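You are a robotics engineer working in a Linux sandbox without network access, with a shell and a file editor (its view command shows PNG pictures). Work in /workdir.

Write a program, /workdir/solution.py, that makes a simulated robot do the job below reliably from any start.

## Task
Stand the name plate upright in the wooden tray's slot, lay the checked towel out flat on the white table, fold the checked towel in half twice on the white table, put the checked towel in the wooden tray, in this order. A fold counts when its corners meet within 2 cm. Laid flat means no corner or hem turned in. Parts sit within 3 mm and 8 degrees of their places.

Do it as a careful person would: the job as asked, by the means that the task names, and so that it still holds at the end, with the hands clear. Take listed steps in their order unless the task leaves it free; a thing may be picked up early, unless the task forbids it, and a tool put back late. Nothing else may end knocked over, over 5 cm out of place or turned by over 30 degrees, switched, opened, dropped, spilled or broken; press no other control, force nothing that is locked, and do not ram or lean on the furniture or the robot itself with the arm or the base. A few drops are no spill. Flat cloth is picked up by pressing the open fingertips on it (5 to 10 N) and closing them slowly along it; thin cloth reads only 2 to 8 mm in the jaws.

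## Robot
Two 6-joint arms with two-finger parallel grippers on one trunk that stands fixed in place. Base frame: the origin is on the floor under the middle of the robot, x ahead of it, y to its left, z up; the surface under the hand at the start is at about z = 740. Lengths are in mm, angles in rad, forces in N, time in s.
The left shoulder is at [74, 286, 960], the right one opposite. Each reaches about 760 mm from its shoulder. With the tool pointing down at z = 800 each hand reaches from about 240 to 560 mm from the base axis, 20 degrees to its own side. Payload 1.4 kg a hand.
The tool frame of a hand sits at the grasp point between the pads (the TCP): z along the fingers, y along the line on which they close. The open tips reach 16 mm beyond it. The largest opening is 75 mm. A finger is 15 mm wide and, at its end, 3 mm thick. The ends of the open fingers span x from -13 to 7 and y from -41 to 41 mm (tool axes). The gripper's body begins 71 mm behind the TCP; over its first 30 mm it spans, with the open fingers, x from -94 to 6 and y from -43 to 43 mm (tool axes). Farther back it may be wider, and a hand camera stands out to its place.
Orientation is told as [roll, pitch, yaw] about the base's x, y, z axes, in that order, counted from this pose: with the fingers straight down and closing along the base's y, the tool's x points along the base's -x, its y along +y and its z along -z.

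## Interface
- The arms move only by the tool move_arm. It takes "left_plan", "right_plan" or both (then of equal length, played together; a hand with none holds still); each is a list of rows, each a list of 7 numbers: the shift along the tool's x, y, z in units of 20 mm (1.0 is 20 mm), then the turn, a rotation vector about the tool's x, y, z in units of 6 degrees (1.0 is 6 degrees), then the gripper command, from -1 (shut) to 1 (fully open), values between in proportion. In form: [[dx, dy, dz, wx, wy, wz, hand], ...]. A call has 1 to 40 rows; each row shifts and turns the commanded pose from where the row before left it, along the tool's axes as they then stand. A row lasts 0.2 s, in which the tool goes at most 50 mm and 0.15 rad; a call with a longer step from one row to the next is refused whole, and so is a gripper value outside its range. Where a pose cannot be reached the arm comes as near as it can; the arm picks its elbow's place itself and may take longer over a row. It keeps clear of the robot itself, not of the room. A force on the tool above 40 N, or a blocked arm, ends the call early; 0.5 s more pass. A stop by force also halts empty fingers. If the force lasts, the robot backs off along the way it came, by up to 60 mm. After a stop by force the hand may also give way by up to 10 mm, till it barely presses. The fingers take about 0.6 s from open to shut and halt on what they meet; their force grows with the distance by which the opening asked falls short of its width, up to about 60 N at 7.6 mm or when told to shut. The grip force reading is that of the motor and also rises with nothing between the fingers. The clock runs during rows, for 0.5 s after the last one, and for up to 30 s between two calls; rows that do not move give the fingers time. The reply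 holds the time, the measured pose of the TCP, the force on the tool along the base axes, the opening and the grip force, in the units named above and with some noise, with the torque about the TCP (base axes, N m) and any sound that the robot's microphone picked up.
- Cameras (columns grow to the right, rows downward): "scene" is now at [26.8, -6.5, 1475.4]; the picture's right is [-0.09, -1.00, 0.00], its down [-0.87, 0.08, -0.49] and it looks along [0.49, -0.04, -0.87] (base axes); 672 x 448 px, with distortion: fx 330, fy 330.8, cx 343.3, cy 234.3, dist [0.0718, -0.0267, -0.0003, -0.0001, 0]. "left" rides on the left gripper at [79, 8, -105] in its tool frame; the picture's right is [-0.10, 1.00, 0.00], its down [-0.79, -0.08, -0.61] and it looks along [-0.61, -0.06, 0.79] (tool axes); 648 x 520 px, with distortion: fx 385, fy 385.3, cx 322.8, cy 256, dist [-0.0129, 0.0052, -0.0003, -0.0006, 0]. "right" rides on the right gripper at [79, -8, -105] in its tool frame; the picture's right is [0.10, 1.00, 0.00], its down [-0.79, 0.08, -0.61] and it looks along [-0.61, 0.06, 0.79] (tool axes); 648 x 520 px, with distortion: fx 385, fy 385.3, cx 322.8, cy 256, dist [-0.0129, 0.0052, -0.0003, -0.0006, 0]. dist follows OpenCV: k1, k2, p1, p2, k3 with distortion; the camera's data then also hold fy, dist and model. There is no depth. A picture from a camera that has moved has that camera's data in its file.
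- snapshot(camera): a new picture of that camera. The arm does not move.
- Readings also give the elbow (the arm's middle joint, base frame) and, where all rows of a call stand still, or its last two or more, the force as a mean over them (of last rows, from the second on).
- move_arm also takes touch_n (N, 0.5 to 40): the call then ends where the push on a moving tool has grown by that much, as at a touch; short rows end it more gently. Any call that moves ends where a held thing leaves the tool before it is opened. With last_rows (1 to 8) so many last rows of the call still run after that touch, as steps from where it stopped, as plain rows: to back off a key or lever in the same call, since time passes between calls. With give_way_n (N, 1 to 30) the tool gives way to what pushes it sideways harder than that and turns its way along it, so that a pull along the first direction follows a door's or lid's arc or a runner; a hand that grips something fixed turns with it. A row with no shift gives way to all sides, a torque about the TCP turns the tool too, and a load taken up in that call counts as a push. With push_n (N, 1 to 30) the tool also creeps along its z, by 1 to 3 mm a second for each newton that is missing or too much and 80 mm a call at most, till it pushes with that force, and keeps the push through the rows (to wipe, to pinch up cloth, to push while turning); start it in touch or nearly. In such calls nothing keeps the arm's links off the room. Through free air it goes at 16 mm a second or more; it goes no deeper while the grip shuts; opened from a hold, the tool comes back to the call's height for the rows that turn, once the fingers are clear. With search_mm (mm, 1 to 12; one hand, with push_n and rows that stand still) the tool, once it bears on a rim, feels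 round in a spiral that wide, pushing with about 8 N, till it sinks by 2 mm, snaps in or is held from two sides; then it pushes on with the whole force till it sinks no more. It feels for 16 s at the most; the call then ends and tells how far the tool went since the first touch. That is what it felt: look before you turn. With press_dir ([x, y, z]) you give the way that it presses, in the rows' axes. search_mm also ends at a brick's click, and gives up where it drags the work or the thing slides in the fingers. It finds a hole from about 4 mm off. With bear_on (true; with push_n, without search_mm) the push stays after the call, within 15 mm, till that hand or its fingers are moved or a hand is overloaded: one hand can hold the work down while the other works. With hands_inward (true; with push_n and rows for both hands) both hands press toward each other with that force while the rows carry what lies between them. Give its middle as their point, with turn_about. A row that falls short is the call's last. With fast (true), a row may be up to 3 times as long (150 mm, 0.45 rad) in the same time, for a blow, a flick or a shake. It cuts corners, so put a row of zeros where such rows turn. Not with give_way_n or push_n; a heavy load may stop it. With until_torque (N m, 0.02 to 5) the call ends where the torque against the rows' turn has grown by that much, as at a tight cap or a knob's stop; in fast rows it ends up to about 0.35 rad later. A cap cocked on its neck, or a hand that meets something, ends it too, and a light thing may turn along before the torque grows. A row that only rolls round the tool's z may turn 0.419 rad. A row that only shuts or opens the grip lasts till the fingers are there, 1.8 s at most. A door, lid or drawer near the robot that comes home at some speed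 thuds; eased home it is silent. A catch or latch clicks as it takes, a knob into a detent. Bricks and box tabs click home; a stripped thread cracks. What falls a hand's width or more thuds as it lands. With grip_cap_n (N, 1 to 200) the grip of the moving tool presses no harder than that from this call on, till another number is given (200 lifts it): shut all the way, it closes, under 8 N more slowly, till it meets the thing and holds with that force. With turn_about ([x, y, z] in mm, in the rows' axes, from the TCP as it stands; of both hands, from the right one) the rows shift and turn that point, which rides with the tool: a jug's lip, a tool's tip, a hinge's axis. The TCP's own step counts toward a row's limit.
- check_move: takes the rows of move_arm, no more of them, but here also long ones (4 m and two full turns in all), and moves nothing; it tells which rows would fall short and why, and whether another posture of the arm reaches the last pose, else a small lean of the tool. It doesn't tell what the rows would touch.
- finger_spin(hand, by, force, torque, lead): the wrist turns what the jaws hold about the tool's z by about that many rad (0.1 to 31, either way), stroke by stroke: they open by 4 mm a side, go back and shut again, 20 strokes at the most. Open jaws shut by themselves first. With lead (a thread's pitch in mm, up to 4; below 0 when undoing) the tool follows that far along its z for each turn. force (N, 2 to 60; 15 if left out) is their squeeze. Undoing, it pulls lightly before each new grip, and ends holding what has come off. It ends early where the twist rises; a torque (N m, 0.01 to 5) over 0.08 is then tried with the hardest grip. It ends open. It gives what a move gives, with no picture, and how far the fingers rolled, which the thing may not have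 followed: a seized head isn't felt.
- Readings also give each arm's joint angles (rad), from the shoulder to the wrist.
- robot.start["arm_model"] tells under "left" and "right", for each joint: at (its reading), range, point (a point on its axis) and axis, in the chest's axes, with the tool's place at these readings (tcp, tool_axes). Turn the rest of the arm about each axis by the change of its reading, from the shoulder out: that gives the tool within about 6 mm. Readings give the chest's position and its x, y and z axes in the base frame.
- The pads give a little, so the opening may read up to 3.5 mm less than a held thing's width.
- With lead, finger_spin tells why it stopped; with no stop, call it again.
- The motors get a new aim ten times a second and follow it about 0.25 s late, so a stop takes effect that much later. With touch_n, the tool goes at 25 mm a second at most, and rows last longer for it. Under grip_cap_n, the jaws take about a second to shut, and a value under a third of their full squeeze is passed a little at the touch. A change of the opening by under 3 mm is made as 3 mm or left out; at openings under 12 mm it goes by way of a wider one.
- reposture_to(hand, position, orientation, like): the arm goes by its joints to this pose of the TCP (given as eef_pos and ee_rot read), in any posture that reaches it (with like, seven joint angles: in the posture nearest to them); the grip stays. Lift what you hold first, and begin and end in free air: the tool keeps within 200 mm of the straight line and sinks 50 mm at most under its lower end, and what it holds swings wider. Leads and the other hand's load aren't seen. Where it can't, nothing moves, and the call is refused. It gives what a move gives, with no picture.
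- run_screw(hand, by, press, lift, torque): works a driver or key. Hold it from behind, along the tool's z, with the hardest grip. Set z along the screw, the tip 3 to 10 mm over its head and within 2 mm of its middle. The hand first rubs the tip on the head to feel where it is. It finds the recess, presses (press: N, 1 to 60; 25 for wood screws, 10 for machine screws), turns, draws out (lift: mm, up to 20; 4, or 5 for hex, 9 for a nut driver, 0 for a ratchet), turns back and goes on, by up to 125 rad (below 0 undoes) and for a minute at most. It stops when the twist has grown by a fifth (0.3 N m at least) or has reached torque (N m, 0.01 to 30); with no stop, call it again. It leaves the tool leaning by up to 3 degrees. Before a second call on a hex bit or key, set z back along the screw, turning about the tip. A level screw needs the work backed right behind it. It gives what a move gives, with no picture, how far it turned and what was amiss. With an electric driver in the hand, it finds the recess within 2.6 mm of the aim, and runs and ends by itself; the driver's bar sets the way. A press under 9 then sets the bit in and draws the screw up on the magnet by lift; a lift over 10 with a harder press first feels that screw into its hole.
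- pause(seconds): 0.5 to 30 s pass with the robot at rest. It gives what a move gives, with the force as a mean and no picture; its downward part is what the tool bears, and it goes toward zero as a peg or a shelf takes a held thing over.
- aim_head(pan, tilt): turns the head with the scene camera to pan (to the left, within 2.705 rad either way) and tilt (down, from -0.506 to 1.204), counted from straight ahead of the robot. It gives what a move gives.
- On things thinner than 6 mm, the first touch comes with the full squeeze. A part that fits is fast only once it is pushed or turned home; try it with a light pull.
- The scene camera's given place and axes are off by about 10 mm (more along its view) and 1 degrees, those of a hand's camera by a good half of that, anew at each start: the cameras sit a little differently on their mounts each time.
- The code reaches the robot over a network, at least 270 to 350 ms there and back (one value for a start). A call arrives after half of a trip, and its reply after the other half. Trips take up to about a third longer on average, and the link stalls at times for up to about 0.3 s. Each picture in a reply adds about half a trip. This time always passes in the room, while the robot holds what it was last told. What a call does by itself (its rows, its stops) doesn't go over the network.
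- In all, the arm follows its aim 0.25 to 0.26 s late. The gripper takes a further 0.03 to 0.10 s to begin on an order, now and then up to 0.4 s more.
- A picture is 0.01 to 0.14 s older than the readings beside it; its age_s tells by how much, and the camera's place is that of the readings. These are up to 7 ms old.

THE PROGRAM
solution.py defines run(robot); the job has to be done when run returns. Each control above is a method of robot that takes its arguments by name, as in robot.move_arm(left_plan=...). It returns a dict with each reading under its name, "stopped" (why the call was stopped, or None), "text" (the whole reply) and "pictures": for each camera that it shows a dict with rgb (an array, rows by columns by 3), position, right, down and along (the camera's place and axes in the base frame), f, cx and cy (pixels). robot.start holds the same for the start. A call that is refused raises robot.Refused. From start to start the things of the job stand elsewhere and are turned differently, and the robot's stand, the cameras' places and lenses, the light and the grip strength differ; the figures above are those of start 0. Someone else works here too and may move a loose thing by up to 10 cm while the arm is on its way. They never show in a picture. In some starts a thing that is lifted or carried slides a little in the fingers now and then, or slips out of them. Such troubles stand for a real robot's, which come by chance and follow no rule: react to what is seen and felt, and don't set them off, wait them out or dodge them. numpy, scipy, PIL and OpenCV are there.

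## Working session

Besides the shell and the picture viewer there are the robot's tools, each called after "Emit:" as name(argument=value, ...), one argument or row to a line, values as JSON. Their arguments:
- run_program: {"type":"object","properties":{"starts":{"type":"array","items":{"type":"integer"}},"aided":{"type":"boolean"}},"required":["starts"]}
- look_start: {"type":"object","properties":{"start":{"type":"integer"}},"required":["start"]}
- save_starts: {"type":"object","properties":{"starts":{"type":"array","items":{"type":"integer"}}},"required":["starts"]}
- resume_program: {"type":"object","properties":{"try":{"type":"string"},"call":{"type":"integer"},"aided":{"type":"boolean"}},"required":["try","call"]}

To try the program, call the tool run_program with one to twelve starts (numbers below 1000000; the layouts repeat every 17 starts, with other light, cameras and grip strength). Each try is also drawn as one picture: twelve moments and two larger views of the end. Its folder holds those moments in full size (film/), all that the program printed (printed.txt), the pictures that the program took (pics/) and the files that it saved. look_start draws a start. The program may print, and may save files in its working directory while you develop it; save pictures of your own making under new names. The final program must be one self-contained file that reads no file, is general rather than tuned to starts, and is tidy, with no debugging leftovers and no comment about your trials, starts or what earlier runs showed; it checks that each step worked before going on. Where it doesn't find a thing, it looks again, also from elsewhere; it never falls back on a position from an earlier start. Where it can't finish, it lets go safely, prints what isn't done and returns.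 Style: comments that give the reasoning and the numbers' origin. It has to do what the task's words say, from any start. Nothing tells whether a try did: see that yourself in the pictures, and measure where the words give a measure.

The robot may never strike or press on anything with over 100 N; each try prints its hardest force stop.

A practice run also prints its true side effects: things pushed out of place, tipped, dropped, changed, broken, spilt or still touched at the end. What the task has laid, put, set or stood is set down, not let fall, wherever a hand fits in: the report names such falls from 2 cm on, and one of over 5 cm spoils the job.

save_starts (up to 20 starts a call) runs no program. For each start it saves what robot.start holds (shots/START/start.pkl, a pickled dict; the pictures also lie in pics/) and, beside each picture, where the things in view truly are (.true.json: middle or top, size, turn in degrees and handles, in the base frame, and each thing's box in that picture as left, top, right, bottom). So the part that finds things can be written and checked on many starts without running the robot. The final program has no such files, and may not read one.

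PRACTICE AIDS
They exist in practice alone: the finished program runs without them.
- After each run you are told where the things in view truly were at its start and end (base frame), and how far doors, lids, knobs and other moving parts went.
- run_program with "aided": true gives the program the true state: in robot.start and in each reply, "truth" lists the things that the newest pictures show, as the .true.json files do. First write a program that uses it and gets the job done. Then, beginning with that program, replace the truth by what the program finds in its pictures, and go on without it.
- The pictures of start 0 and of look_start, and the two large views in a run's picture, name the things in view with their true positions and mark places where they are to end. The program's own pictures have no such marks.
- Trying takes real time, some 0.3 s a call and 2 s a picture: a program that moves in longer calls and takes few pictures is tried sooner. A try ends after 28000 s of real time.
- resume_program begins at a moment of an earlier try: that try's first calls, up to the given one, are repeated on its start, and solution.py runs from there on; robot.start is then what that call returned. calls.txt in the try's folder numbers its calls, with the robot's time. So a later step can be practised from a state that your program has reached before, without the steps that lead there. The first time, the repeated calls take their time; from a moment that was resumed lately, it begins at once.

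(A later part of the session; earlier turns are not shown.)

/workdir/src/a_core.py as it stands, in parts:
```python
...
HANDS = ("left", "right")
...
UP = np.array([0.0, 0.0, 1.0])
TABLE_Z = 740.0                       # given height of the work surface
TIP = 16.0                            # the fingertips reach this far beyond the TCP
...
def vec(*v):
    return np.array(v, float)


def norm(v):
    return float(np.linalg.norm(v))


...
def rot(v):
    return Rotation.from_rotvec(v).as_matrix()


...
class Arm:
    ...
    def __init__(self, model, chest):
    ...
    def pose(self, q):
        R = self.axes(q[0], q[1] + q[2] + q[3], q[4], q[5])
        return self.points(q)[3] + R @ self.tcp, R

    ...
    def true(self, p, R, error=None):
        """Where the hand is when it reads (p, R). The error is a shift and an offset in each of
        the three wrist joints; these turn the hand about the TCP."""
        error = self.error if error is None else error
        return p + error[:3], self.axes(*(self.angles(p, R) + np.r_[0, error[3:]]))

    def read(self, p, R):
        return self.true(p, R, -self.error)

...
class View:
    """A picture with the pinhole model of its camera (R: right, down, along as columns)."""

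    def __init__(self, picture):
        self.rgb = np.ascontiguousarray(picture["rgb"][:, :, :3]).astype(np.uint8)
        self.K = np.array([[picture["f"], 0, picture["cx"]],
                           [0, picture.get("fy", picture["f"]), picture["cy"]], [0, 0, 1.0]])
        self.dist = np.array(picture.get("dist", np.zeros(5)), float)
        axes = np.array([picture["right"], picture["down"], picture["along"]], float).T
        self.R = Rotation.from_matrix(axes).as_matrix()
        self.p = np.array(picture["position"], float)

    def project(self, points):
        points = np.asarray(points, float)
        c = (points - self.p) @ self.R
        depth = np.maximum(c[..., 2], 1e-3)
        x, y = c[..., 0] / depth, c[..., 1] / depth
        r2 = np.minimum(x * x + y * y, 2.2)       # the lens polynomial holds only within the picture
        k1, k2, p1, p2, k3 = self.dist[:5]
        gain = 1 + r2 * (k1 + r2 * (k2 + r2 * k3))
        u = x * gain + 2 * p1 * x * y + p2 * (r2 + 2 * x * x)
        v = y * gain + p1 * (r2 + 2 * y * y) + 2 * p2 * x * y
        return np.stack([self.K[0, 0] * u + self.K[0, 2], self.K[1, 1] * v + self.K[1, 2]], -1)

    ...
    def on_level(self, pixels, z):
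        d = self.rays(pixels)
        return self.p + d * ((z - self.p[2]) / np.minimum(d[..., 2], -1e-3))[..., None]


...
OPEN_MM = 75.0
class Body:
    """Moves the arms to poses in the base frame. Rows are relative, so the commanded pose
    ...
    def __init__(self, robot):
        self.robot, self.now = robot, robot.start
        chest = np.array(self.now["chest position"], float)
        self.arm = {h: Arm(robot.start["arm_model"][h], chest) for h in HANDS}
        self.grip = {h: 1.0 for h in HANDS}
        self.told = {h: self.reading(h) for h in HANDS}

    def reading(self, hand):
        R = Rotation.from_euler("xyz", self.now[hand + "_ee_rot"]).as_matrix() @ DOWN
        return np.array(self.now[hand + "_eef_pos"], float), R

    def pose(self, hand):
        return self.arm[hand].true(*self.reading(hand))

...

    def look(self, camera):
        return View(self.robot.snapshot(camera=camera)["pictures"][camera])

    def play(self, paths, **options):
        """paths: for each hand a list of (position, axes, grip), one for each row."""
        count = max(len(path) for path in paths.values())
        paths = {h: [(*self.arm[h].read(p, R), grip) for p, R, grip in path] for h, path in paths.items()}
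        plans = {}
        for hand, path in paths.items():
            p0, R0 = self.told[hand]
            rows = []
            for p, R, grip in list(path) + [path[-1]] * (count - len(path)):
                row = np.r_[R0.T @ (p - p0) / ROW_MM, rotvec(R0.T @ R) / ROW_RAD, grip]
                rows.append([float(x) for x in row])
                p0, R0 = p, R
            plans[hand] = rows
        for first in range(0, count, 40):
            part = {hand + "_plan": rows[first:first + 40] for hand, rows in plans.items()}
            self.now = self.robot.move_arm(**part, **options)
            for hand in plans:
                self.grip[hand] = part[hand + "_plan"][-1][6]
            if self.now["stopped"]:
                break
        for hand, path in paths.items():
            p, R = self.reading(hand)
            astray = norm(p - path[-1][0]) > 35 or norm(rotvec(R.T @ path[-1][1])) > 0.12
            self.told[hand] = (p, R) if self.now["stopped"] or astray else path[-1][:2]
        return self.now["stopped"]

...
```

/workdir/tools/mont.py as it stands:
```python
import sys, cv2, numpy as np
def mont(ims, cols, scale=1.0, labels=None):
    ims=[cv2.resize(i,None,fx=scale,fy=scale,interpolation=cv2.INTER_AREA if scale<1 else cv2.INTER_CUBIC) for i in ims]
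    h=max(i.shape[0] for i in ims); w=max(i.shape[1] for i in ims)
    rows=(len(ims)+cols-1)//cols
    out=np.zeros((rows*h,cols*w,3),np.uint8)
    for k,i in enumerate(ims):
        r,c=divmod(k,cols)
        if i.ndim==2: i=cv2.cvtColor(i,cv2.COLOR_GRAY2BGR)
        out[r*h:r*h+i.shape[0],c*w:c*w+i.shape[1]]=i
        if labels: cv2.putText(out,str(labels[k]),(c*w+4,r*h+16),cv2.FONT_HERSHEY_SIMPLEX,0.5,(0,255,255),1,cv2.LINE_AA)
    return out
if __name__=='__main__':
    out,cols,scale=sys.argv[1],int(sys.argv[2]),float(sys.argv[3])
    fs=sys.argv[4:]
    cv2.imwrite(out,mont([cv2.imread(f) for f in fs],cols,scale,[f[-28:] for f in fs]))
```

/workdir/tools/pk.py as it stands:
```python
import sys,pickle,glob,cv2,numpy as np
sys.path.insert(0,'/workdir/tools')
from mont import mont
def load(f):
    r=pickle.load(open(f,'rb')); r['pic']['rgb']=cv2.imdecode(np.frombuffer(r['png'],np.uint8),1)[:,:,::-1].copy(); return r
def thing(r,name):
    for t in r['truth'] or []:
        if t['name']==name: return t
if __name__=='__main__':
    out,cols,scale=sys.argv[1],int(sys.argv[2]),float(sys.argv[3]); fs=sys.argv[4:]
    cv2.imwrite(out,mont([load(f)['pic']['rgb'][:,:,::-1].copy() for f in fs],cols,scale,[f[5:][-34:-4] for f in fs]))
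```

Emit:
run_program(
  starts=[0,1,2,3,4,5,7,8,10,11,12,15],
  aided=true,
)

```text
start 0: the program ran to its end; ended at 43 s after 25 calls; force stops 0; side effects: none; picture: runs/024_start0/film.png
truly, at the start (base frame, mm): name plate middle [210.0, -448.0, 768.0], turned -102.0 degrees; checked towel middle [447.0, 238.0, 759.0], its own corners [[408.0, 245.0, 741.0], [339.0, 164.0, 770.0], [445.0, 144.0, 741.0], [608.0, 287.0, 741.0]], 30% lying open; white table top [480.0, -55.0, 740.0], turned -90.0 degrees; linen tray top [470.0, -420.0, 746.0], turned -90.0 degrees; wooden tray middle [461.0, -420.0, 755.0], turned -90.0 degrees
truly, at the end (base frame, mm): name plate middle [210.0, -448.0, 768.0], turned -102.0 degrees; checked towel middle [447.0, 238.0, 759.0], its own corners [[408.0, 245.0, 741.0], [339.0, 164.0, 770.0], [445.0, 144.0, 741.0], [608.0, 287.0, 741.0]], 30% lying open; white table top [480.0, -55.0, 740.0], turned -90.0 degrees; linen tray top [470.0, -420.0, 746.0], turned -90.0 degrees; wooden tray middle [461.0, -420.0, 755.0], turned -90.0 degrees
[ 304.5 -418.9  896.8] [-0.1  9.6  0. ]
[3.2 0.6 0.4]

start 1: the program crashed; ended at 0 s after 1 calls; force stops 0; side effects: none; picture: runs/024_start1/film.png
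truly, at the start (base frame, mm): name plate middle [319.0, -364.0, 768.0], turned -89.0 degrees; checked towel middle [547.0, 238.0, 759.0], its own corners [[508.0, 245.0, 741.0], [439.0, 164.0, 770.0], [545.0, 144.0, 741.0], [708.0, 287.0, 741.0]], 30% lying open; white table top [580.0, -55.0, 740.0], turned -90.0 degrees; linen tray top [570.0, -420.0, 746.0], turned -90.0 degrees; wooden tray middle [561.0, -420.0, 755.0], turned -90.0 degrees
truly, at the end (base frame, mm): name plate middle [319.0, -364.0, 768.0], turned -89.0 degrees; checked towel middle [547.0, 238.0, 759.0], its own corners [[508.0, 245.0, 741.0], [439.0, 164.0, 770.0], [545.0, 144.0, 741.0], [708.0, 287.0, 741.0]], 30% lying open; white table top [580.0, -55.0, 740.0], turned -90.0 degrees; linen tray top [570.0, -420.0, 746.0], turned -90.0 degrees; wooden tray middle [561.0, -420.0, 755.0], turned -90.0 degrees
Traceback (most recent call last):
  File "solution.py", line 390, in run
    x.park()
    ~~~~~~^^
  File "solution.py", line 362, in park
    s.b.move({h:(vec(250,SIDE[h]*520,980),tool_down(SIDE[h]*rad(45))) for h in hs},by_joints=True)
    ~~~~~~~~^^^^^^^^^^^^^^^^^^^^^^^^^^^^^^^^^^^^^^^^^^^^^^^^^^^^^^^^^^^^^^^^^^^^^^^^^^^^^^^^^^^^^^
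  File "solution.py", line 286, in move
    return self.play({h: path + path[-1:] * rest for h, path in paths.items()}, **options)
           ~~~~~~~~~^^^^^^^^^^^^^^^^^^^^^^^^^^^^^^^^^^^^^^^^^^^^^^^^^^^^^^^^^^^^^^^^^^^^^^
  File "solution.py", line 246, in play
    self.now = self.robot.move_arm(**part, **options)
               ~~~~~~~~~~~~~~~~~~~^^^^^^^^^^^^^^^^^^^
  File "solution.py", line 318, in call
    r = f(**k); self.n += 1
Refused: 1.0026666666666664 is not a number from -1 to 1

start 2: the program ran to its end; ended at 41 s after 25 calls; force stops 0; side effects: none; picture: runs/024_start2/film.png
truly, at the start (base frame, mm): name plate middle [257.0, -493.0, 768.0], turned -78.0 degrees; checked towel middle [447.0, 238.0, 759.0], its own corners [[408.0, 245.0, 741.0], [339.0, 164.0, 770.0], [445.0, 144.0, 741.0], [608.0, 287.0, 741.0]], 30% lying open; white table top [480.0, -55.0, 740.0], turned -90.0 degrees; linen tray top [470.0, -420.0, 746.0], turned -90.0 degrees; wooden tray middle [461.0, -420.0, 755.0], turned -90.0 degrees
truly, at the end (base frame, mm): name plate middle [257.0, -493.0, 768.0], turned -78.0 degrees; checked towel middle [447.0, 238.0, 759.0], its own corners [[408.0, 245.0, 741.0], [339.0, 164.0, 770.0], [445.0, 144.0, 741.0], [608.0, 287.0, 741.0]], 30% lying open; white table top [480.0, -55.0, 740.0], turned -90.0 degrees; linen tray top [470.0, -420.0, 746.0], turned -90.0 degrees; wooden tray middle [461.0, -420.0, 755.0], turned -90.0 degrees
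[ 303.  -419.4  897.2] [ 0.1  9.8 -0.2]
[0.9 0.9 0. ]

start 3: the program ran to its end; ended at 44 s after 25 calls; force stops 0; side effects: none; picture: runs/024_start3/film.png
truly, at the start (base frame, mm): name plate middle [210.0, -361.0, 768.0], turned -75.0 degrees; checked towel middle [397.0, 238.0, 759.0], its own corners [[358.0, 245.0, 741.0], [289.0, 164.0, 770.0], [395.0, 144.0, 741.0], [558.0, 287.0, 741.0]], 30% lying open; white table top [430.0, -55.0, 740.0], turned -90.0 degrees; linen tray top [420.0, -420.0, 746.0], turned -90.0 degrees; wooden tray middle [411.0, -420.0, 755.0], turned -90.0 degrees
truly, at the end (base frame, mm): name plate middle [210.0, -361.0, 768.0], turned -75.0 degrees; checked towel middle [397.0, 238.0, 759.0], its own corners [[358.0, 245.0, 741.0], [289.0, 164.0, 770.0], [395.0, 144.0, 741.0], [558.0, 287.0, 741.0]], 30% lying open; white table top [430.0, -55.0, 740.0], turned -90.0 degrees; linen tray top [420.0, -420.0, 746.0], turned -90.0 degrees; wooden tray middle [411.0, -420.0, 755.0], turned -90.0 degrees
[ 252.9 -419.3  898. ] [ 0.  10.  -0.4]
[ 0.4 -0.7 -0.9]

start 4: the program crashed; ended at 1 s after 1 calls; force stops 0; side effects: none; picture: runs/024_start4/film.png
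truly, at the start (base frame, mm): name plate middle [249.0, -356.0, 768.0], turned -122.0 degrees; checked towel middle [447.0, 388.0, 759.0], its own corners [[408.0, 395.0, 741.0], [339.0, 314.0, 770.0], [445.0, 294.0, 741.0], [608.0, 437.0, 741.0]], 30% lying open; white table top [480.0, 95.0, 740.0], turned -90.0 degrees; linen tray top [470.0, -270.0, 746.0], turned -90.0 degrees; wooden tray middle [461.0, -270.0, 755.0], turned -90.0 degrees
truly, at the end (base frame, mm): name plate middle [249.0, -356.0, 768.0], turned -122.0 degrees; checked towel middle [447.0, 388.0, 759.0], its own corners [[408.0, 395.0, 741.0], [339.0, 314.0, 770.0], [445.0, 294.0, 741.0], [608.0, 437.0, 741.0]], 30% lying open; white table top [480.0, 95.0, 740.0], turned -90.0 degrees; linen tray top [470.0, -270.0, 746.0], turned -90.0 degrees; wooden tray middle [461.0, -270.0, 755.0], turned -90.0 degrees
Traceback (most recent call last):
  File "solution.py", line 390, in run
    x.park()
    ~~~~~~^^
  File "solution.py", line 362, in park
    s.b.move({h:(vec(250,SIDE[h]*520,980),tool_down(SIDE[h]*rad(45))) for h in hs},by_joints=True)
    ~~~~~~~~^^^^^^^^^^^^^^^^^^^^^^^^^^^^^^^^^^^^^^^^^^^^^^^^^^^^^^^^^^^^^^^^^^^^^^^^^^^^^^^^^^^^^^
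  File "solution.py", line 286, in move
    return self.play({h: path + path[-1:] * rest for h, path in paths.items()}, **options)
           ~~~~~~~~~^^^^^^^^^^^^^^^^^^^^^^^^^^^^^^^^^^^^^^^^^^^^^^^^^^^^^^^^^^^^^^^^^^^^^^
  File "solution.py", line 246, in play
    self.now = self.robot.move_arm(**part, **options)
               ~~~~~~~~~~~~~~~~~~~^^^^^^^^^^^^^^^^^^^
  File "solution.py", line 318, in call
    r = f(**k); self.n += 1
Refused: 1.0026666666666664 is not a number from -1 to 1

start 5: the program ran to its end; ended at 43 s after 25 calls; force stops 0; side effects: none; picture: runs/024_start5/film.png
truly, at the start (base frame, mm): name plate middle [238.0, -357.0, 768.0], turned -58.0 degrees; checked towel middle [447.0, 238.0, 759.0], its own corners [[408.0, 245.0, 741.0], [339.0, 164.0, 770.0], [445.0, 144.0, 741.0], [608.0, 287.0, 741.0]], 30% lying open; white table top [480.0, -55.0, 740.0], turned -90.0 degrees; linen tray top [470.0, -420.0, 746.0], turned -90.0 degrees; wooden tray middle [461.0, -420.0, 755.0], turned -90.0 degrees
truly, at the end (base frame, mm): name plate middle [238.0, -357.0, 768.0], turned -58.0 degrees; checked towel middle [447.0, 238.0, 759.0], its own corners [[408.0, 245.0, 741.0], [339.0, 164.0, 770.0], [445.0, 144.0, 741.0], [608.0, 287.0, 741.0]], 30% lying open; white table top [480.0, -55.0, 740.0], turned -90.0 degrees; linen tray top [470.0, -420.0, 746.0], turned -90.0 degrees; wooden tray middle [461.0, -420.0, 755.0], turned -90.0 degrees
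[ 303.2 -420.4  897.1] [ 0.2  9.9 -0.1]
[ 0.3  0.4 -0.2]

start 7: the program ran to its end; ended at 44 s after 25 calls; force stops 0; side effects: none; picture: runs/024_start7/film.png
truly, at the start (base frame, mm): name plate middle [358.0, -180.0, 768.0], turned -115.0 degrees; checked towel middle [547.0, 388.0, 759.0], its own corners [[508.0, 395.0, 741.0], [439.0, 314.0, 770.0], [545.0, 294.0, 741.0], [708.0, 437.0, 741.0]], 30% lying open; white table top [580.0, 95.0, 740.0], turned -90.0 degrees; linen tray top [570.0, -270.0, 746.0], turned -90.0 degrees; wooden tray middle [561.0, -270.0, 755.0], turned -90.0 degrees
truly, at the end (base frame, mm): name plate middle [358.0, -180.0, 768.0], turned -115.0 degrees; checked towel middle [547.0, 388.0, 759.0], its own corners [[508.0, 395.0, 741.0], [439.0, 314.0, 770.0], [545.0, 294.0, 741.0], [708.0, 437.0, 741.0]], 30% lying open; white table top [580.0, 95.0, 740.0], turned -90.0 degrees; linen tray top [570.0, -270.0, 746.0], turned -90.0 degrees; wooden tray middle [561.0, -270.0, 755.0], turned -90.0 degrees
[ 402.7 -269.   895.1] [-0.1  9.9 -0.1]
[1.2 0.6 1.7]

start 8: the program ran to its end; ended at 45 s after 25 calls; force stops 0; side effects: none; picture: runs/024_start8/film.png
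truly, at the start (base frame, mm): name plate middle [329.0, -442.0, 768.0], turned -107.0 degrees; checked towel middle [497.0, 188.0, 759.0], its own corners [[458.0, 195.0, 741.0], [389.0, 114.0, 770.0], [495.0, 94.0, 741.0], [658.0, 237.0, 741.0]], 30% lying open; white table top [530.0, -105.0, 740.0], turned -90.0 degrees; linen tray top [520.0, -470.0, 746.0], turned -90.0 degrees; wooden tray middle [511.0, -470.0, 755.0], turned -90.0 degrees
truly, at the end (base frame, mm): name plate middle [329.0, -442.0, 768.0], turned -107.0 degrees; checked towel middle [497.0, 188.0, 759.0], its own corners [[458.0, 195.0, 741.0], [389.0, 114.0, 770.0], [495.0, 94.0, 741.0], [658.0, 237.0, 741.0]], 30% lying open; white table top [530.0, -105.0, 740.0], turned -90.0 degrees; linen tray top [520.0, -470.0, 746.0], turned -90.0 degrees; wooden tray middle [511.0, -470.0, 755.0], turned -90.0 degrees
[ 354.8 -468.9  897.8] [-0.2  9.6 -0.3]
[-1.9  0.3  0.8]

start 10: the program ran to its end; ended at 43 s after 25 calls; force stops 0; side effects: none; picture: runs/024_start10/film.png
truly, at the start (base frame, mm): name plate middle [228.0, -358.0, 768.0], turned -73.0 degrees; checked towel middle [397.0, 388.0, 759.0], its own corners [[358.0, 395.0, 741.0], [289.0, 314.0, 770.0], [395.0, 294.0, 741.0], [558.0, 437.0, 741.0]], 30% lying open; white table top [430.0, 95.0, 740.0], turned -90.0 degrees; linen tray top [420.0, -270.0, 746.0], turned -90.0 degrees; wooden tray middle [411.0, -270.0, 755.0], turned -90.0 degrees
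truly, at the end (base frame, mm): name plate middle [228.0, -358.0, 768.0], turned -73.0 degrees; checked towel middle [397.0, 388.0, 759.0], its own corners [[358.0, 395.0, 741.0], [289.0, 314.0, 770.0], [395.0, 294.0, 741.0], [558.0, 437.0, 741.0]], 30% lying open; white table top [430.0, 95.0, 740.0], turned -90.0 degrees; linen tray top [420.0, -270.0, 746.0], turned -90.0 degrees; wooden tray middle [411.0, -270.0, 755.0], turned -90.0 degrees
[ 259.8 -271.6  892.7] [-0.5 34.7 -0.3]
[ 0.9  1.6 -0.3]

start 11: the program ran to its end; ended at 43 s after 25 calls; force stops 0; side effects: none; picture: runs/024_start11/film.png
truly, at the start (base frame, mm): name plate middle [181.0, -220.0, 768.0], turned -94.0 degrees; checked towel middle [397.0, 388.0, 759.0], its own corners [[358.0, 395.0, 741.0], [289.0, 314.0, 770.0], [395.0, 294.0, 741.0], [558.0, 437.0, 741.0]], 30% lying open; white table top [430.0, 95.0, 740.0], turned -90.0 degrees; linen tray top [420.0, -270.0, 746.0], turned -90.0 degrees; wooden tray middle [411.0, -270.0, 755.0], turned -90.0 degrees
truly, at the end (base frame, mm): name plate middle [181.0, -220.0, 768.0], turned -94.0 degrees; checked towel middle [397.0, 388.0, 759.0], its own corners [[358.0, 395.0, 741.0], [289.0, 314.0, 770.0], [395.0, 294.0, 741.0], [558.0, 437.0, 741.0]], 30% lying open; white table top [430.0, 95.0, 740.0], turned -90.0 degrees; linen tray top [420.0, -270.0, 746.0], turned -90.0 degrees; wooden tray middle [411.0, -270.0, 755.0], turned -90.0 degrees
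[ 259.4 -269.8  892.7] [-0.1 34.7 -0.1]
[ 1.4 -2.2 -1.2]

start 12: the program ran to its end; ended at 42 s after 25 calls; force stops 0; side effects: none; picture: runs/024_start12/film.png
truly, at the start (base frame, mm): name plate middle [221.0, -362.0, 768.0], turned -64.0 degrees; checked towel middle [447.0, 288.0, 759.0], its own corners [[408.0, 295.0, 741.0], [339.0, 214.0, 770.0], [445.0, 194.0, 741.0], [608.0, 337.0, 741.0]], 30% lying open; white table top [480.0, -5.0, 740.0], turned -90.0 degrees; linen tray top [470.0, -370.0, 746.0], turned -90.0 degrees; wooden tray middle [461.0, -370.0, 755.0], turned -90.0 degrees
truly, at the end (base frame, mm): name plate middle [221.0, -362.0, 768.0], turned -64.0 degrees; checked towel middle [447.0, 288.0, 759.0], its own corners [[408.0, 295.0, 741.0], [339.0, 214.0, 770.0], [445.0, 194.0, 741.0], [608.0, 337.0, 741.0]], 30% lying open; white table top [480.0, -5.0, 740.0], turned -90.0 degrees; linen tray top [470.0, -370.0, 746.0], turned -90.0 degrees; wooden tray middle [461.0, -370.0, 755.0], turned -90.0 degrees
[ 302.5 -368.9  896.4] [-0.1  9.7 -0.2]
[-0.3  1.2 -0.4]

start 15: the program ran to its end; ended at 43 s after 25 calls; force stops 0; side effects: none; picture: runs/024_start15/film.png
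truly, at the start (base frame, mm): name plate middle [215.0, -257.0, 768.0], turned -102.0 degrees; checked towel middle [447.0, 338.0, 759.0], its own corners [[408.0, 345.0, 741.0], [339.0, 264.0, 770.0], [445.0, 244.0, 741.0], [608.0, 387.0, 741.0]], 30% lying open; white table top [480.0, 45.0, 740.0], turned -90.0 degrees; linen tray top [470.0, -320.0, 746.0], turned -90.0 degrees; wooden tray middle [461.0, -320.0, 755.0], turned -90.0 degrees
truly, at the end (base frame, mm): name plate middle [215.0, -257.0, 768.0], turned -102.0 degrees; checked towel middle [447.0, 338.0, 759.0], its own corners [[408.0, 345.0, 741.0], [339.0, 264.0, 770.0], [445.0, 244.0, 741.0], [608.0, 387.0, 741.0]], 30% lying open; white table top [480.0, 45.0, 740.0], turned -90.0 degrees; linen tray top [470.0, -320.0, 746.0], turned -90.0 degrees; wooden tray middle [461.0, -320.0, 755.0], turned -90.0 degrees
[ 303.8 -318.9  897.4] [ 0.1  9.8 -0.4]
[ 1.3 -1.2 -0.4]
```

```bash
cd /workdir; sed -i 's|row = np.r_\[R0.T @ (p - p0) / ROW_MM, rotvec(R0.T @ R) / ROW_RAD, grip\]|row = np.r_[R0.T @ (p - p0) / ROW_MM, rotvec(R0.T @ R) / ROW_RAD, np.clip(grip, -1, 1)]|' src/a_core.py; ls runs/024_start0; python tools/pk.py tmp/a.png 4 0.7 runs/024_start{0,5,7,11}/s0{19,21,23,25}*.pkl
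```

```text
calls.txt
film
film.png
pics
printed.txt
s003_scene.pkl
s005_scene.pkl
s007_scene.pkl
s010_left.pkl
s012_left.pkl
s015_right.pkl
s017_right.pkl
s019_right.pkl
s021_right.pkl
s023_right.pkl
s025_right.pkl
solution.py
```

View /workdir/tmp/a.png

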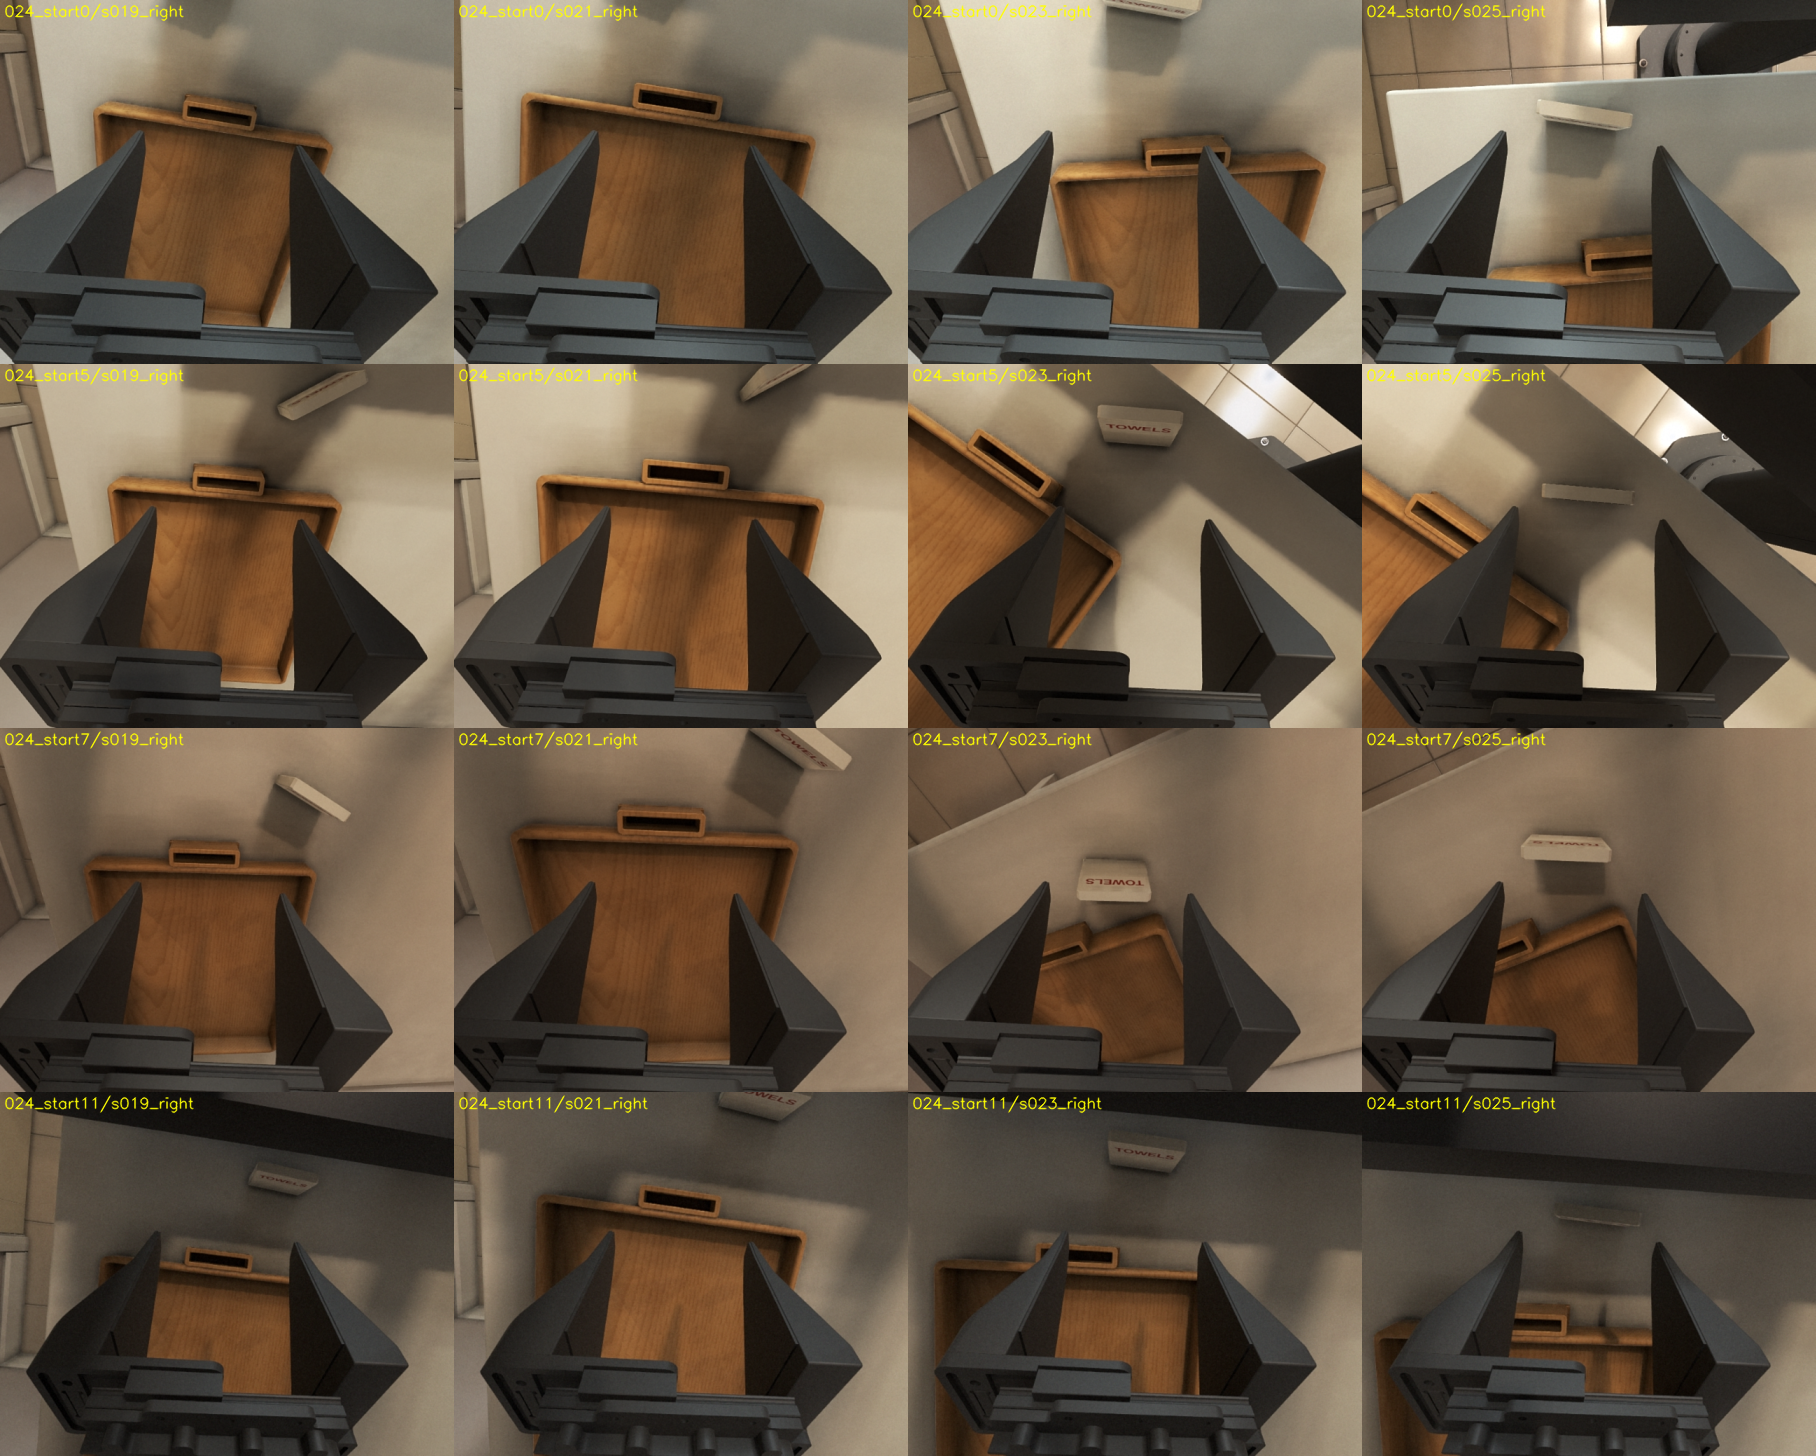

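```bash
cd /workdir; python - <<'P'
s=open('src/a_core.py').read()
s=s.replace('''    def __init__(self, picture):
        self.rgb = np.ascontiguousarray(picture["rgb"][:, :, :3]).astype(np.uint8)
''','''    def __init__(self, picture, camera="scene"):
        self.camera = camera
        self.rgb = np.ascontiguousarray(picture["rgb"][:, :, :3]).astype(np.uint8)
''')
s=s.replace('''        self.p = np.array(picture["position"], float)

''','''        self.p = np.array(picture["position"], float)
        self.given = self.p, self.R

    def hues(self, blur=0.8):
        """log(R/G) and log(G/B): shadows hardly change these."""
        f = cv2.GaussianBlur(self.rgb.astype(np.float32), (0, 0), blur) + 4
        return np.log(f[..., 0] / f[..., 1]), np.log(f[..., 1] / f[..., 2])

    def inside(self, pixels, margin=0):
        rows, columns = self.rgb.shape[:2]
        return ((pixels >= margin) & (pixels <= vec(columns - 1, rows - 1) - margin)).all(-1)

''')
s=s.replace('''        self.told = {h: self.reading(h) for h in HANDS}

''','''        self.told = {h: self.reading(h) for h in HANDS}
        self.mount = {camera: np.zeros(6) for camera in ("scene",) + HANDS}    # shift and turn, camera axes
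        self.seat = {}                                                         # hand cameras, tool axes
        for hand in HANDS:
            view, (p, R) = View(robot.start["pictures"][hand]), self.reading(hand)
            self.seat[hand] = R.T @ (view.p - p), R.T @ view.R

''')
s=s.replace('''    def look(self, camera):
        return View(self.robot.snapshot(camera=camera)["pictures"][camera])
''','''    def look(self, camera):
        return self.correct(View(self.robot.snapshot(camera=camera)["pictures"][camera], camera))

    def correct(self, view):
        """Puts the view's camera where it truly is; a hand's view also gets the tool's pose."""
        p, R = view.given
        if view.camera in HANDS:
            shift, turn = self.seat[view.camera]
            view.tool = self.arm[view.camera].true(p - R @ turn.T @ shift, R @ turn.T)
            p, R = view.tool[0] + view.tool[1] @ shift, view.tool[1] @ turn
        mount = self.mount[view.camera]
        view.p, view.R = p + R @ mount[:3], R @ rot(mount[3:])
        return view
''')
open('src/a_core.py','w').write(s)
P
cat > src/b_tray.py <<'E'


# ---------------------------------------------------------------- the tray, and calibration on it

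# Tray frame: origin in the middle of its floor, the slot's box on the -x wall. Sizes as measured.
TRAY_HALF, TRAY_ROUND, RIM_Z = vec(145, 112.5), 8.0, 770.0
BOX_X, BOX_HALF, BOX_Z = -153.0, vec(9, 34), 772.0
SLOT_HALF = vec(5, 29)
APEX = vec(6, 1.2, TIP)      # the fingertip's corner that the hand camera sees; y counts from the pad


def into(frame, points):
    """Table points in a frame (x, y, yaw)."""
    return (np.asarray(points)[..., :2] - frame[:2]) @ rot(UP * frame[2])[:2, :2]


def out_of(frame, points):
    return np.asarray(points, float) @ rot(UP * frame[2])[:2, :2].T + frame[:2]


def box_distance(points, half, corner=0.0):
    """Signed distance from a rectangle about the origin, with rounded corners."""
    d = np.abs(points) - half + corner
    return np.linalg.norm(np.maximum(d, 0), axis=-1) + np.minimum(d.max(-1), 0) - corner


def tray_miss(view, rays, tray):
    """By how many pixels these rays (camera axes) pass outside the tray."""
    d = rays @ view.R.T
    share = np.linspace(0, 1, 5)[:, None]
    misses = []
    for centre, half, corner, top in ((0, TRAY_HALF, TRAY_ROUND, RIM_Z), (BOX_X, BOX_HALF, 3.0, BOX_Z)):
        depth = (TABLE_Z + share * (top - TABLE_Z) - view.p[2]) / np.minimum(d[:, 2], -0.05)
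        points = into(tray, view.p + depth[..., None] * d) - vec(centre, 0)
        misses.append((box_distance(points, half, corner) / depth).min(0))
    return np.minimum(*misses) * view.K[0, 0]


def wood_outline(view, near=None):
    """Pixels on the tray's outline, or None. Its wood is about 0.45 yellower than the table."""
    red, yellow = view.hues()
    blue = view.rgb[..., 2]
    pale = np.median(yellow[blue >= np.percentile(blue, 85)])
    labels, _ = ndimage.label(ndimage.binary_opening((yellow > pale + 0.3) & (red < 1.0), iterations=2))
    best, most = None, 0.0
    for k in np.flatnonzero(np.bincount(labels.ravel())[1:] > 1500) + 1:
        rows, columns = np.nonzero(labels == k)
        points = view.on_level(np.c_[columns, rows][::7], RIM_Z)[:, :2]
        centre = np.median(points, 0) if near is None else near[:2]
        fits = np.linalg.norm(points - centre, axis=1) < norm(TRAY_HALF) + (20 if near is None else 70)
        if fits.mean() > 0.9 and 250 < centre[0] < 800 and fits.sum() > most:
            best, most = labels == k, fits.sum()
    if best is None:
        return None
    grown = ndimage.binary_dilation(best, iterations=6)
    around = ndimage.binary_dilation(grown, iterations=6) & ~grown
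    level = 0.5 * (np.median(yellow[best]) + np.median(yellow[around & (blue >= np.median(blue[around]))]))
    contours = cv2.findContours((grown & (yellow > level)).astype(np.uint8), cv2.RETR_EXTERNAL,
                                cv2.CHAIN_APPROX_NONE)[0]
    pixels = max(contours, key=len)[:, 0]
    if view.camera in HANDS:
        # Where a finger hides the tray the outline is the finger's.
        grey = cv2.GaussianBlur(view.rgb[..., 0], (0, 0), 1.0)
        finger = ndimage.binary_opening((grey < 0.6 * np.median(grey[best])) & (yellow < level - 0.15), iterations=4)
        pixels = pixels[~ndimage.binary_dilation(finger, iterations=8)[pixels[:, 1], pixels[:, 0]]]
    pixels = pixels[view.inside(pixels, 4)].astype(float)
    return pixels[::max(len(pixels) // 150, 1)] if len(pixels) > 60 else None


def apexes(view, width):
    p, R = view.tool
    return np.array([p + R @ vec(APEX[0], side * (width / 2 + APEX[1]), APEX[2]) for side in (-1, 1)])


def fingertip_pixels(view):
    """The tops of the two dark, fully open fingers, which rise from the picture's lower edge."""
    grey = cv2.GaussianBlur(view.rgb[..., 0].astype(np.float32), (0, 0), 0.8)
    found = []
    for u, v in view.project(apexes(view, OPEN_MM)).astype(int):
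        window = grey[v - 50:v + 60, u - 55:u + 55]
        dark = window < 0.5 * (np.percentile(window, 6) + np.median(window[:30]))
        labels, _ = ndimage.label(dark)
        rows, columns = np.nonzero(labels == np.bincount(labels[-1], dark[-1]).argmax())
        found.append((columns[rows <= rows.min() + 2].mean() + u - 55, rows.min() + v - 50))
    return np.array(found)


def camera_rays(view, pixels):
    return view.rays(pixels) @ view.R


def tray_pose(view, near=None):
    """The tray's (x, y, yaw) from one view, or None. The box tells its two ends apart."""
    pixels = wood_outline(view, near)
    if pixels is None:
        return None
    rays = camera_rays(view, pixels)
    points = view.on_level(pixels, RIM_Z)[:, :2]
    guesses = [near] if near is not None else [np.r_[0.5 * (points.min(0) + points.max(0)), yaw]
                                               for yaw in np.arange(-4, 4) * np.pi / 4]
    fit = min((optimize.least_squares(lambda t: tray_miss(view, rays, t), guess, loss="soft_l1",
                                      x_scale=[1, 1, 0.01]) for guess in guesses), key=lambda r: r.cost)
    return fit.x if np.median(np.abs(fit.fun)) < (2.0 if view.camera == "scene" else 8.0) else None


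def calibrate(body, views, tray):
    """Finds the tray's pose, the cameras' mounts and the wrists' offsets together, so that every view
    shows the same tray. The priors are the stated errors of the cameras and of the readings."""
    outlines = [(view, wood_outline(view, tray)) for view in views]
    outlines = [(view, camera_rays(view, pixels)) for view, pixels in outlines if pixels is not None]
    tips = {h: np.median([fingertip_pixels(v) for v in views if v.camera == h], axis=0) for h in HANDS}
    cameras = list(body.mount)
    spread = np.r_[100, 100, 1, [1.0] * 3, 10, 10, 14, [0.018] * 3,
                   ([6, 6, 8] + [0.011] * 3) * 2, ([2.5] * 3 + [0.04, 0.04, 0.08]) * 2]

    def residuals(x, soft):
        values = x * spread
        for k, camera in enumerate(cameras):
            body.mount[camera] = values[6 + 6 * k:12 + 6 * k]
        for k, hand in enumerate(HANDS):
            body.arm[hand].error = values[24 + 6 * k:30 + 6 * k]
        parts = [x]
        for view, rays in outlines:
            # values[3:6]: by how many pixels each camera's blur widens the outline.
            miss = tray_miss(body.correct(view), rays, tray + values[:3]) - values[3 + cameras.index(view.camera)]
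            parts.append(miss / (1 + (miss / soft) ** 2) ** 0.35 * (0.6 if view.camera == "scene" else 0.25))
        for hand in HANDS:
            view = body.correct(next(v for v in views if v.camera == hand))
            parts.append((view.project(apexes(view, OPEN_MM)) - tips[hand]).ravel() / 1.5)
        return np.concatenate(parts)

    x = np.zeros(len(spread))
    for soft in (30.0, 4.0, 1.5):
        x = optimize.least_squares(residuals, x, args=(soft,), max_nfev=12).x
    residuals(x, 1.5)
    tray = tray + (x * spread)[:3]
    return tray, [float(np.median(np.abs(tray_miss(view, rays, tray)))) for view, rays in outlines]
E
cat > tools/off.py <<'E'
"""offline helpers: the program's namespace and a Body without a robot"""
import sys,glob,pickle,types; sys.path.insert(0,'/workdir/tools')
from pk import load,thing
from mont import mont
src=''.join(open(f).read() for f in sorted(glob.glob('/workdir/src/[a-z]_*.py')))
exec(compile(src,'sol','exec'),globals())
np.set_printoptions(precision=1,suppress=True,linewidth=220)
def body(i=0):
    return Body(types.SimpleNamespace(start=pickle.load(open(f'/workdir/shots/{i%17}/start.pkl','rb'))))
def views(b,pat):
    rs=[load(f) for f in sorted(glob.glob(pat))]
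    vs=[b.correct(View(r['pic'],r['cam'])) for r in rs]
    for v,r in zip(vs,rs): v.rec=r
    return vs
def dots(v,uv,col=(0,255,0),im=None,r=1):
    im=v.rgb[:,:,::-1].copy() if im is None else im
    for p in np.reshape(uv,(-1,2)): cv2.circle(im,(int(p[0]*8),int(p[1]*8)),r*8,col,-1,cv2.LINE_AA,3)
    return im
E
cat > tmp/cal.py <<'E'
import sys,time; sys.path.insert(0,'/workdir/tools')
from off import *
ims=[];out={}
for i in map(int,sys.argv[1:]):
    b=body(i); vs=views(b,f'/workdir/runs/024_start{i}/s*.pkl'); t0=time.time()
    t=tray_pose(vs[0]); tr=np.array(thing(vs[0].rec,'linen tray')['top'])
    t2,res=calibrate(b,vs[:8],t)
    out[i]=(t2,b.mount,{h:b.arm[h].error for h in HANDS})
    tw=np.array(thing(vs[0].rec,'checked towel')['own_corners'][3])
    print(i,'t0',t[:2]-tr[:2],'%.1f'%np.degrees(t[2]),'t',t2[:2]-tr[:2],'%.2f'%np.degrees(t2[2]),np.array(res),'%.1fs'%(time.time()-t0))
    print('    ',*[np.r_[m[:3],np.degrees(m[3:])] for m in list(b.mount.values())+[b.arm[h].error for h in HANDS]])
    if len(ims)<16:
      for v in vs[:8]:
        p=wood_outline(v,t2); im=v.rgb[:,:,::-1].copy()
        if p is not None:
            m=tray_miss(v,camera_rays(v,p),t2); im=dots(v,p[abs(m)<2],(0,255,0),im); im=dots(v,p[abs(m)>=2],(255,0,255),im)
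        if v.camera in HANDS: im=dots(v,fingertip_pixels(v),(255,0,0),im,2)
        else: im=dots(v,v.project(np.array([tw]+[[tr[0]+305,tr[1]+a,740] for a in (900,-170)])),(255,0,0),im)
        ims.append(im)
pickle.dump(out,open('/workdir/tmp/cal.pkl','wb'))
cv2.imwrite('/workdir/tmp/a.png',mont(ims,4,0.72))
E
python tmp/cal.py 11 0 2 3 5 7 8 10 12 15
```

```text
Traceback (most recent call last):
  File "/workdir/tmp/cal.py", line 7, in <module>
    t2,res=calibrate(b,vs[:8],t)
           ~~~~~~~~~^^^^^^^^^^^^
  File "sol", line 460, in calibrate
  File "sol", line 451, in residuals
TypeError: unsupported operand type(s) for +: 'NoneType' and 'float'
```

View /workdir/tmp/a.png

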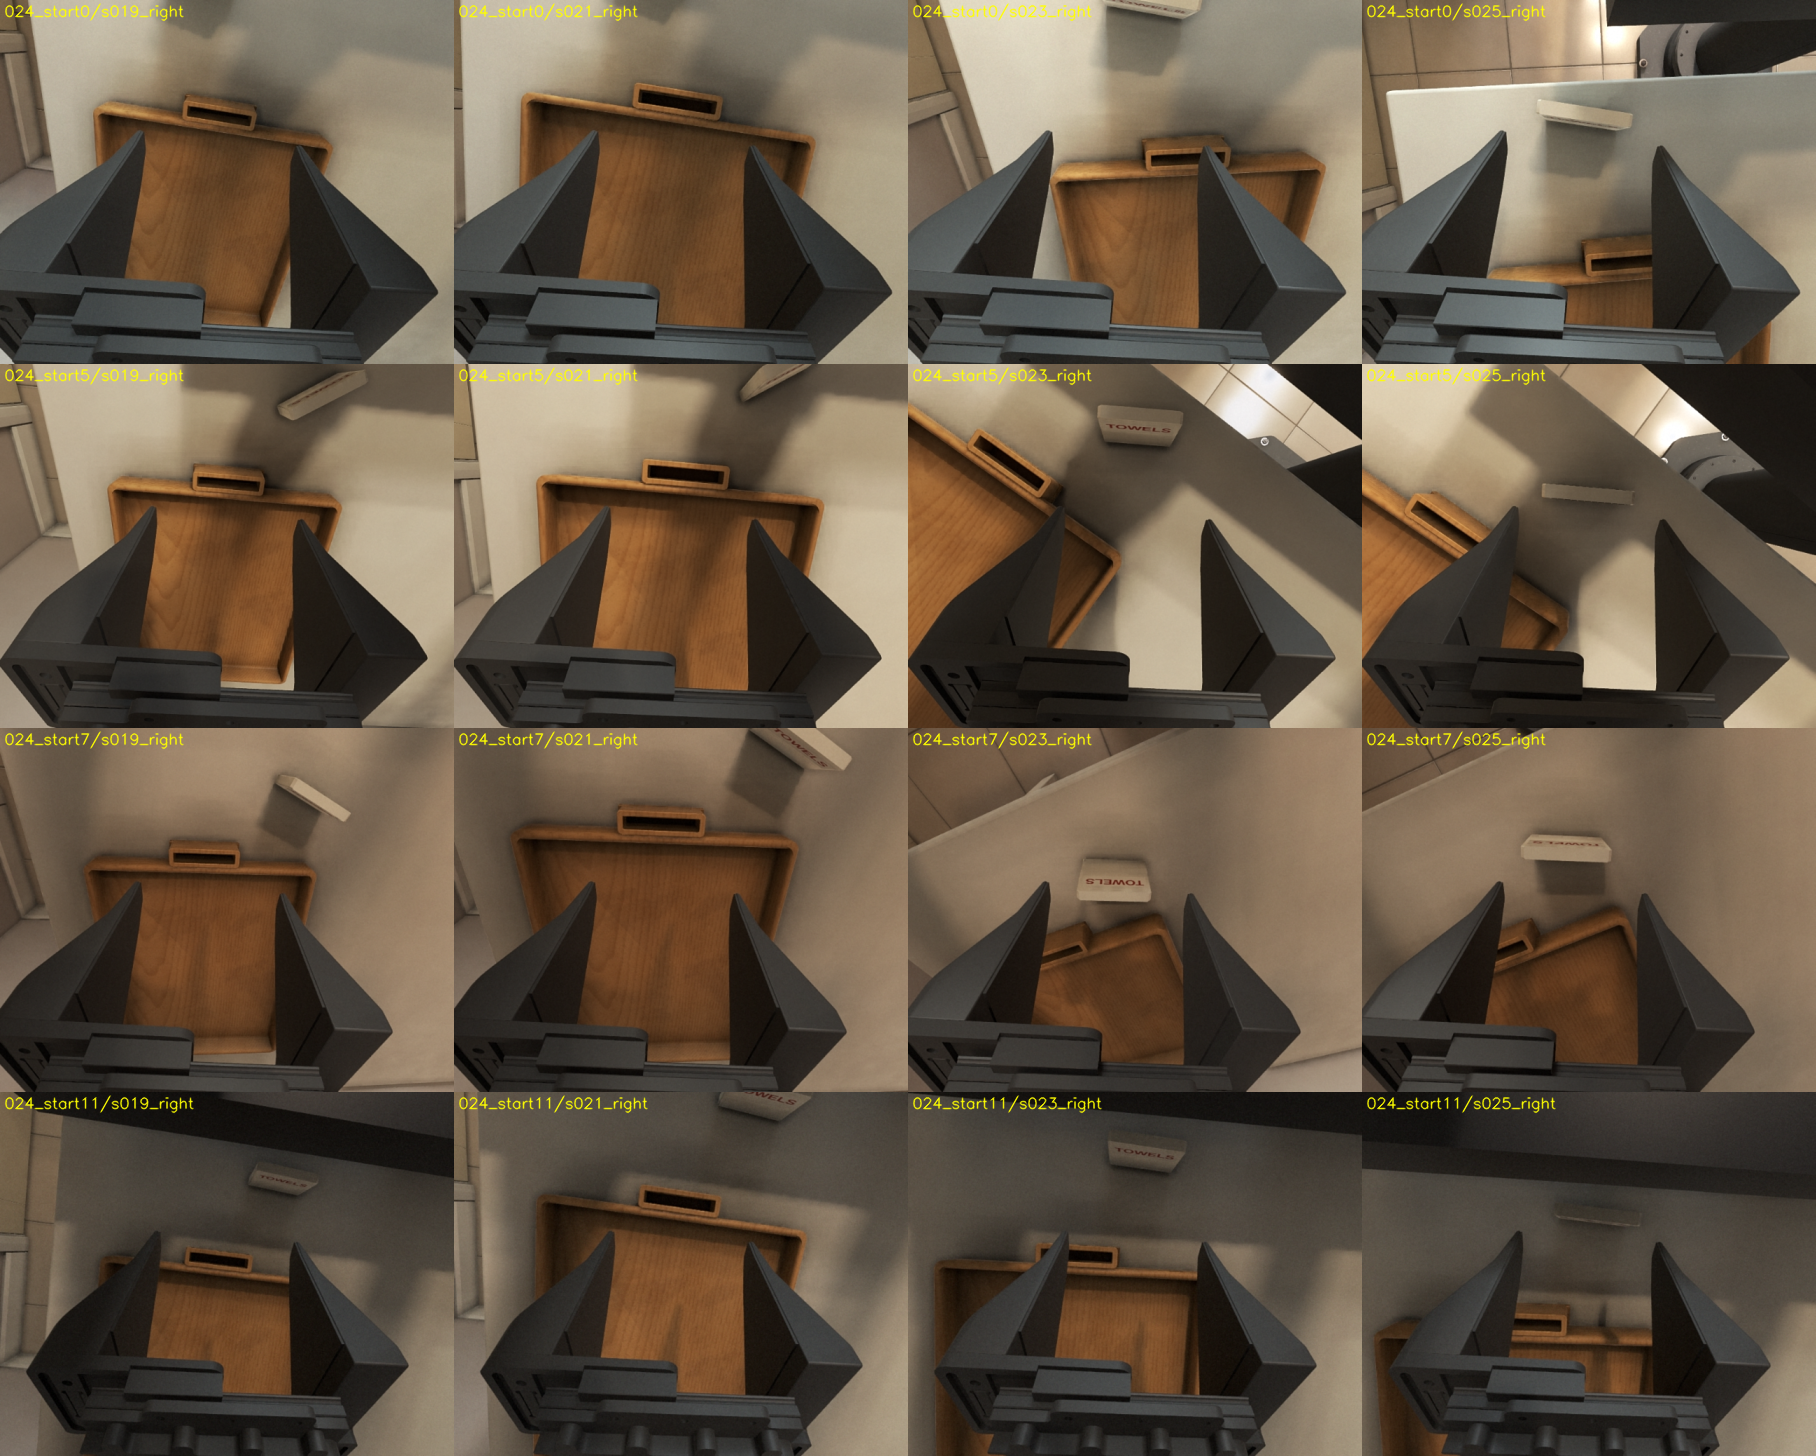

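```bash
cd /workdir; cat > tmp/d.py <<'E'
import sys,time; sys.path.insert(0,'/workdir/tools')
from off import *
ims=[]
for i in (11,0,5,7):
    b=body(i); vs=views(b,f'/workdir/runs/024_start{i}/s00*.pkl')
    for v in vs[:1]:
        p=wood_outline(v); red,yellow=v.hues(); blue=v.rgb[...,2]
        print(i,np.median(yellow[blue>=np.percentile(blue,85)]),p is not None and len(p),tray_pose(v))
        ims.append(dots(v,p if p is not None else np.zeros((0,2)))); ims.append(np.clip(yellow*300+60,0,255).astype(np.uint8))
cv2.imwrite('/workdir/tmp/a.png',mont(ims,4,0.6))
E
python tmp/d.py
```

```text
11 0.07179633 213 None
0 0.010665438 195 [ 484.1 -420.    -0. ]
5 0.097988166 169 None
7 0.10708609 279 [ 582.2 -252.9   -0. ]
```

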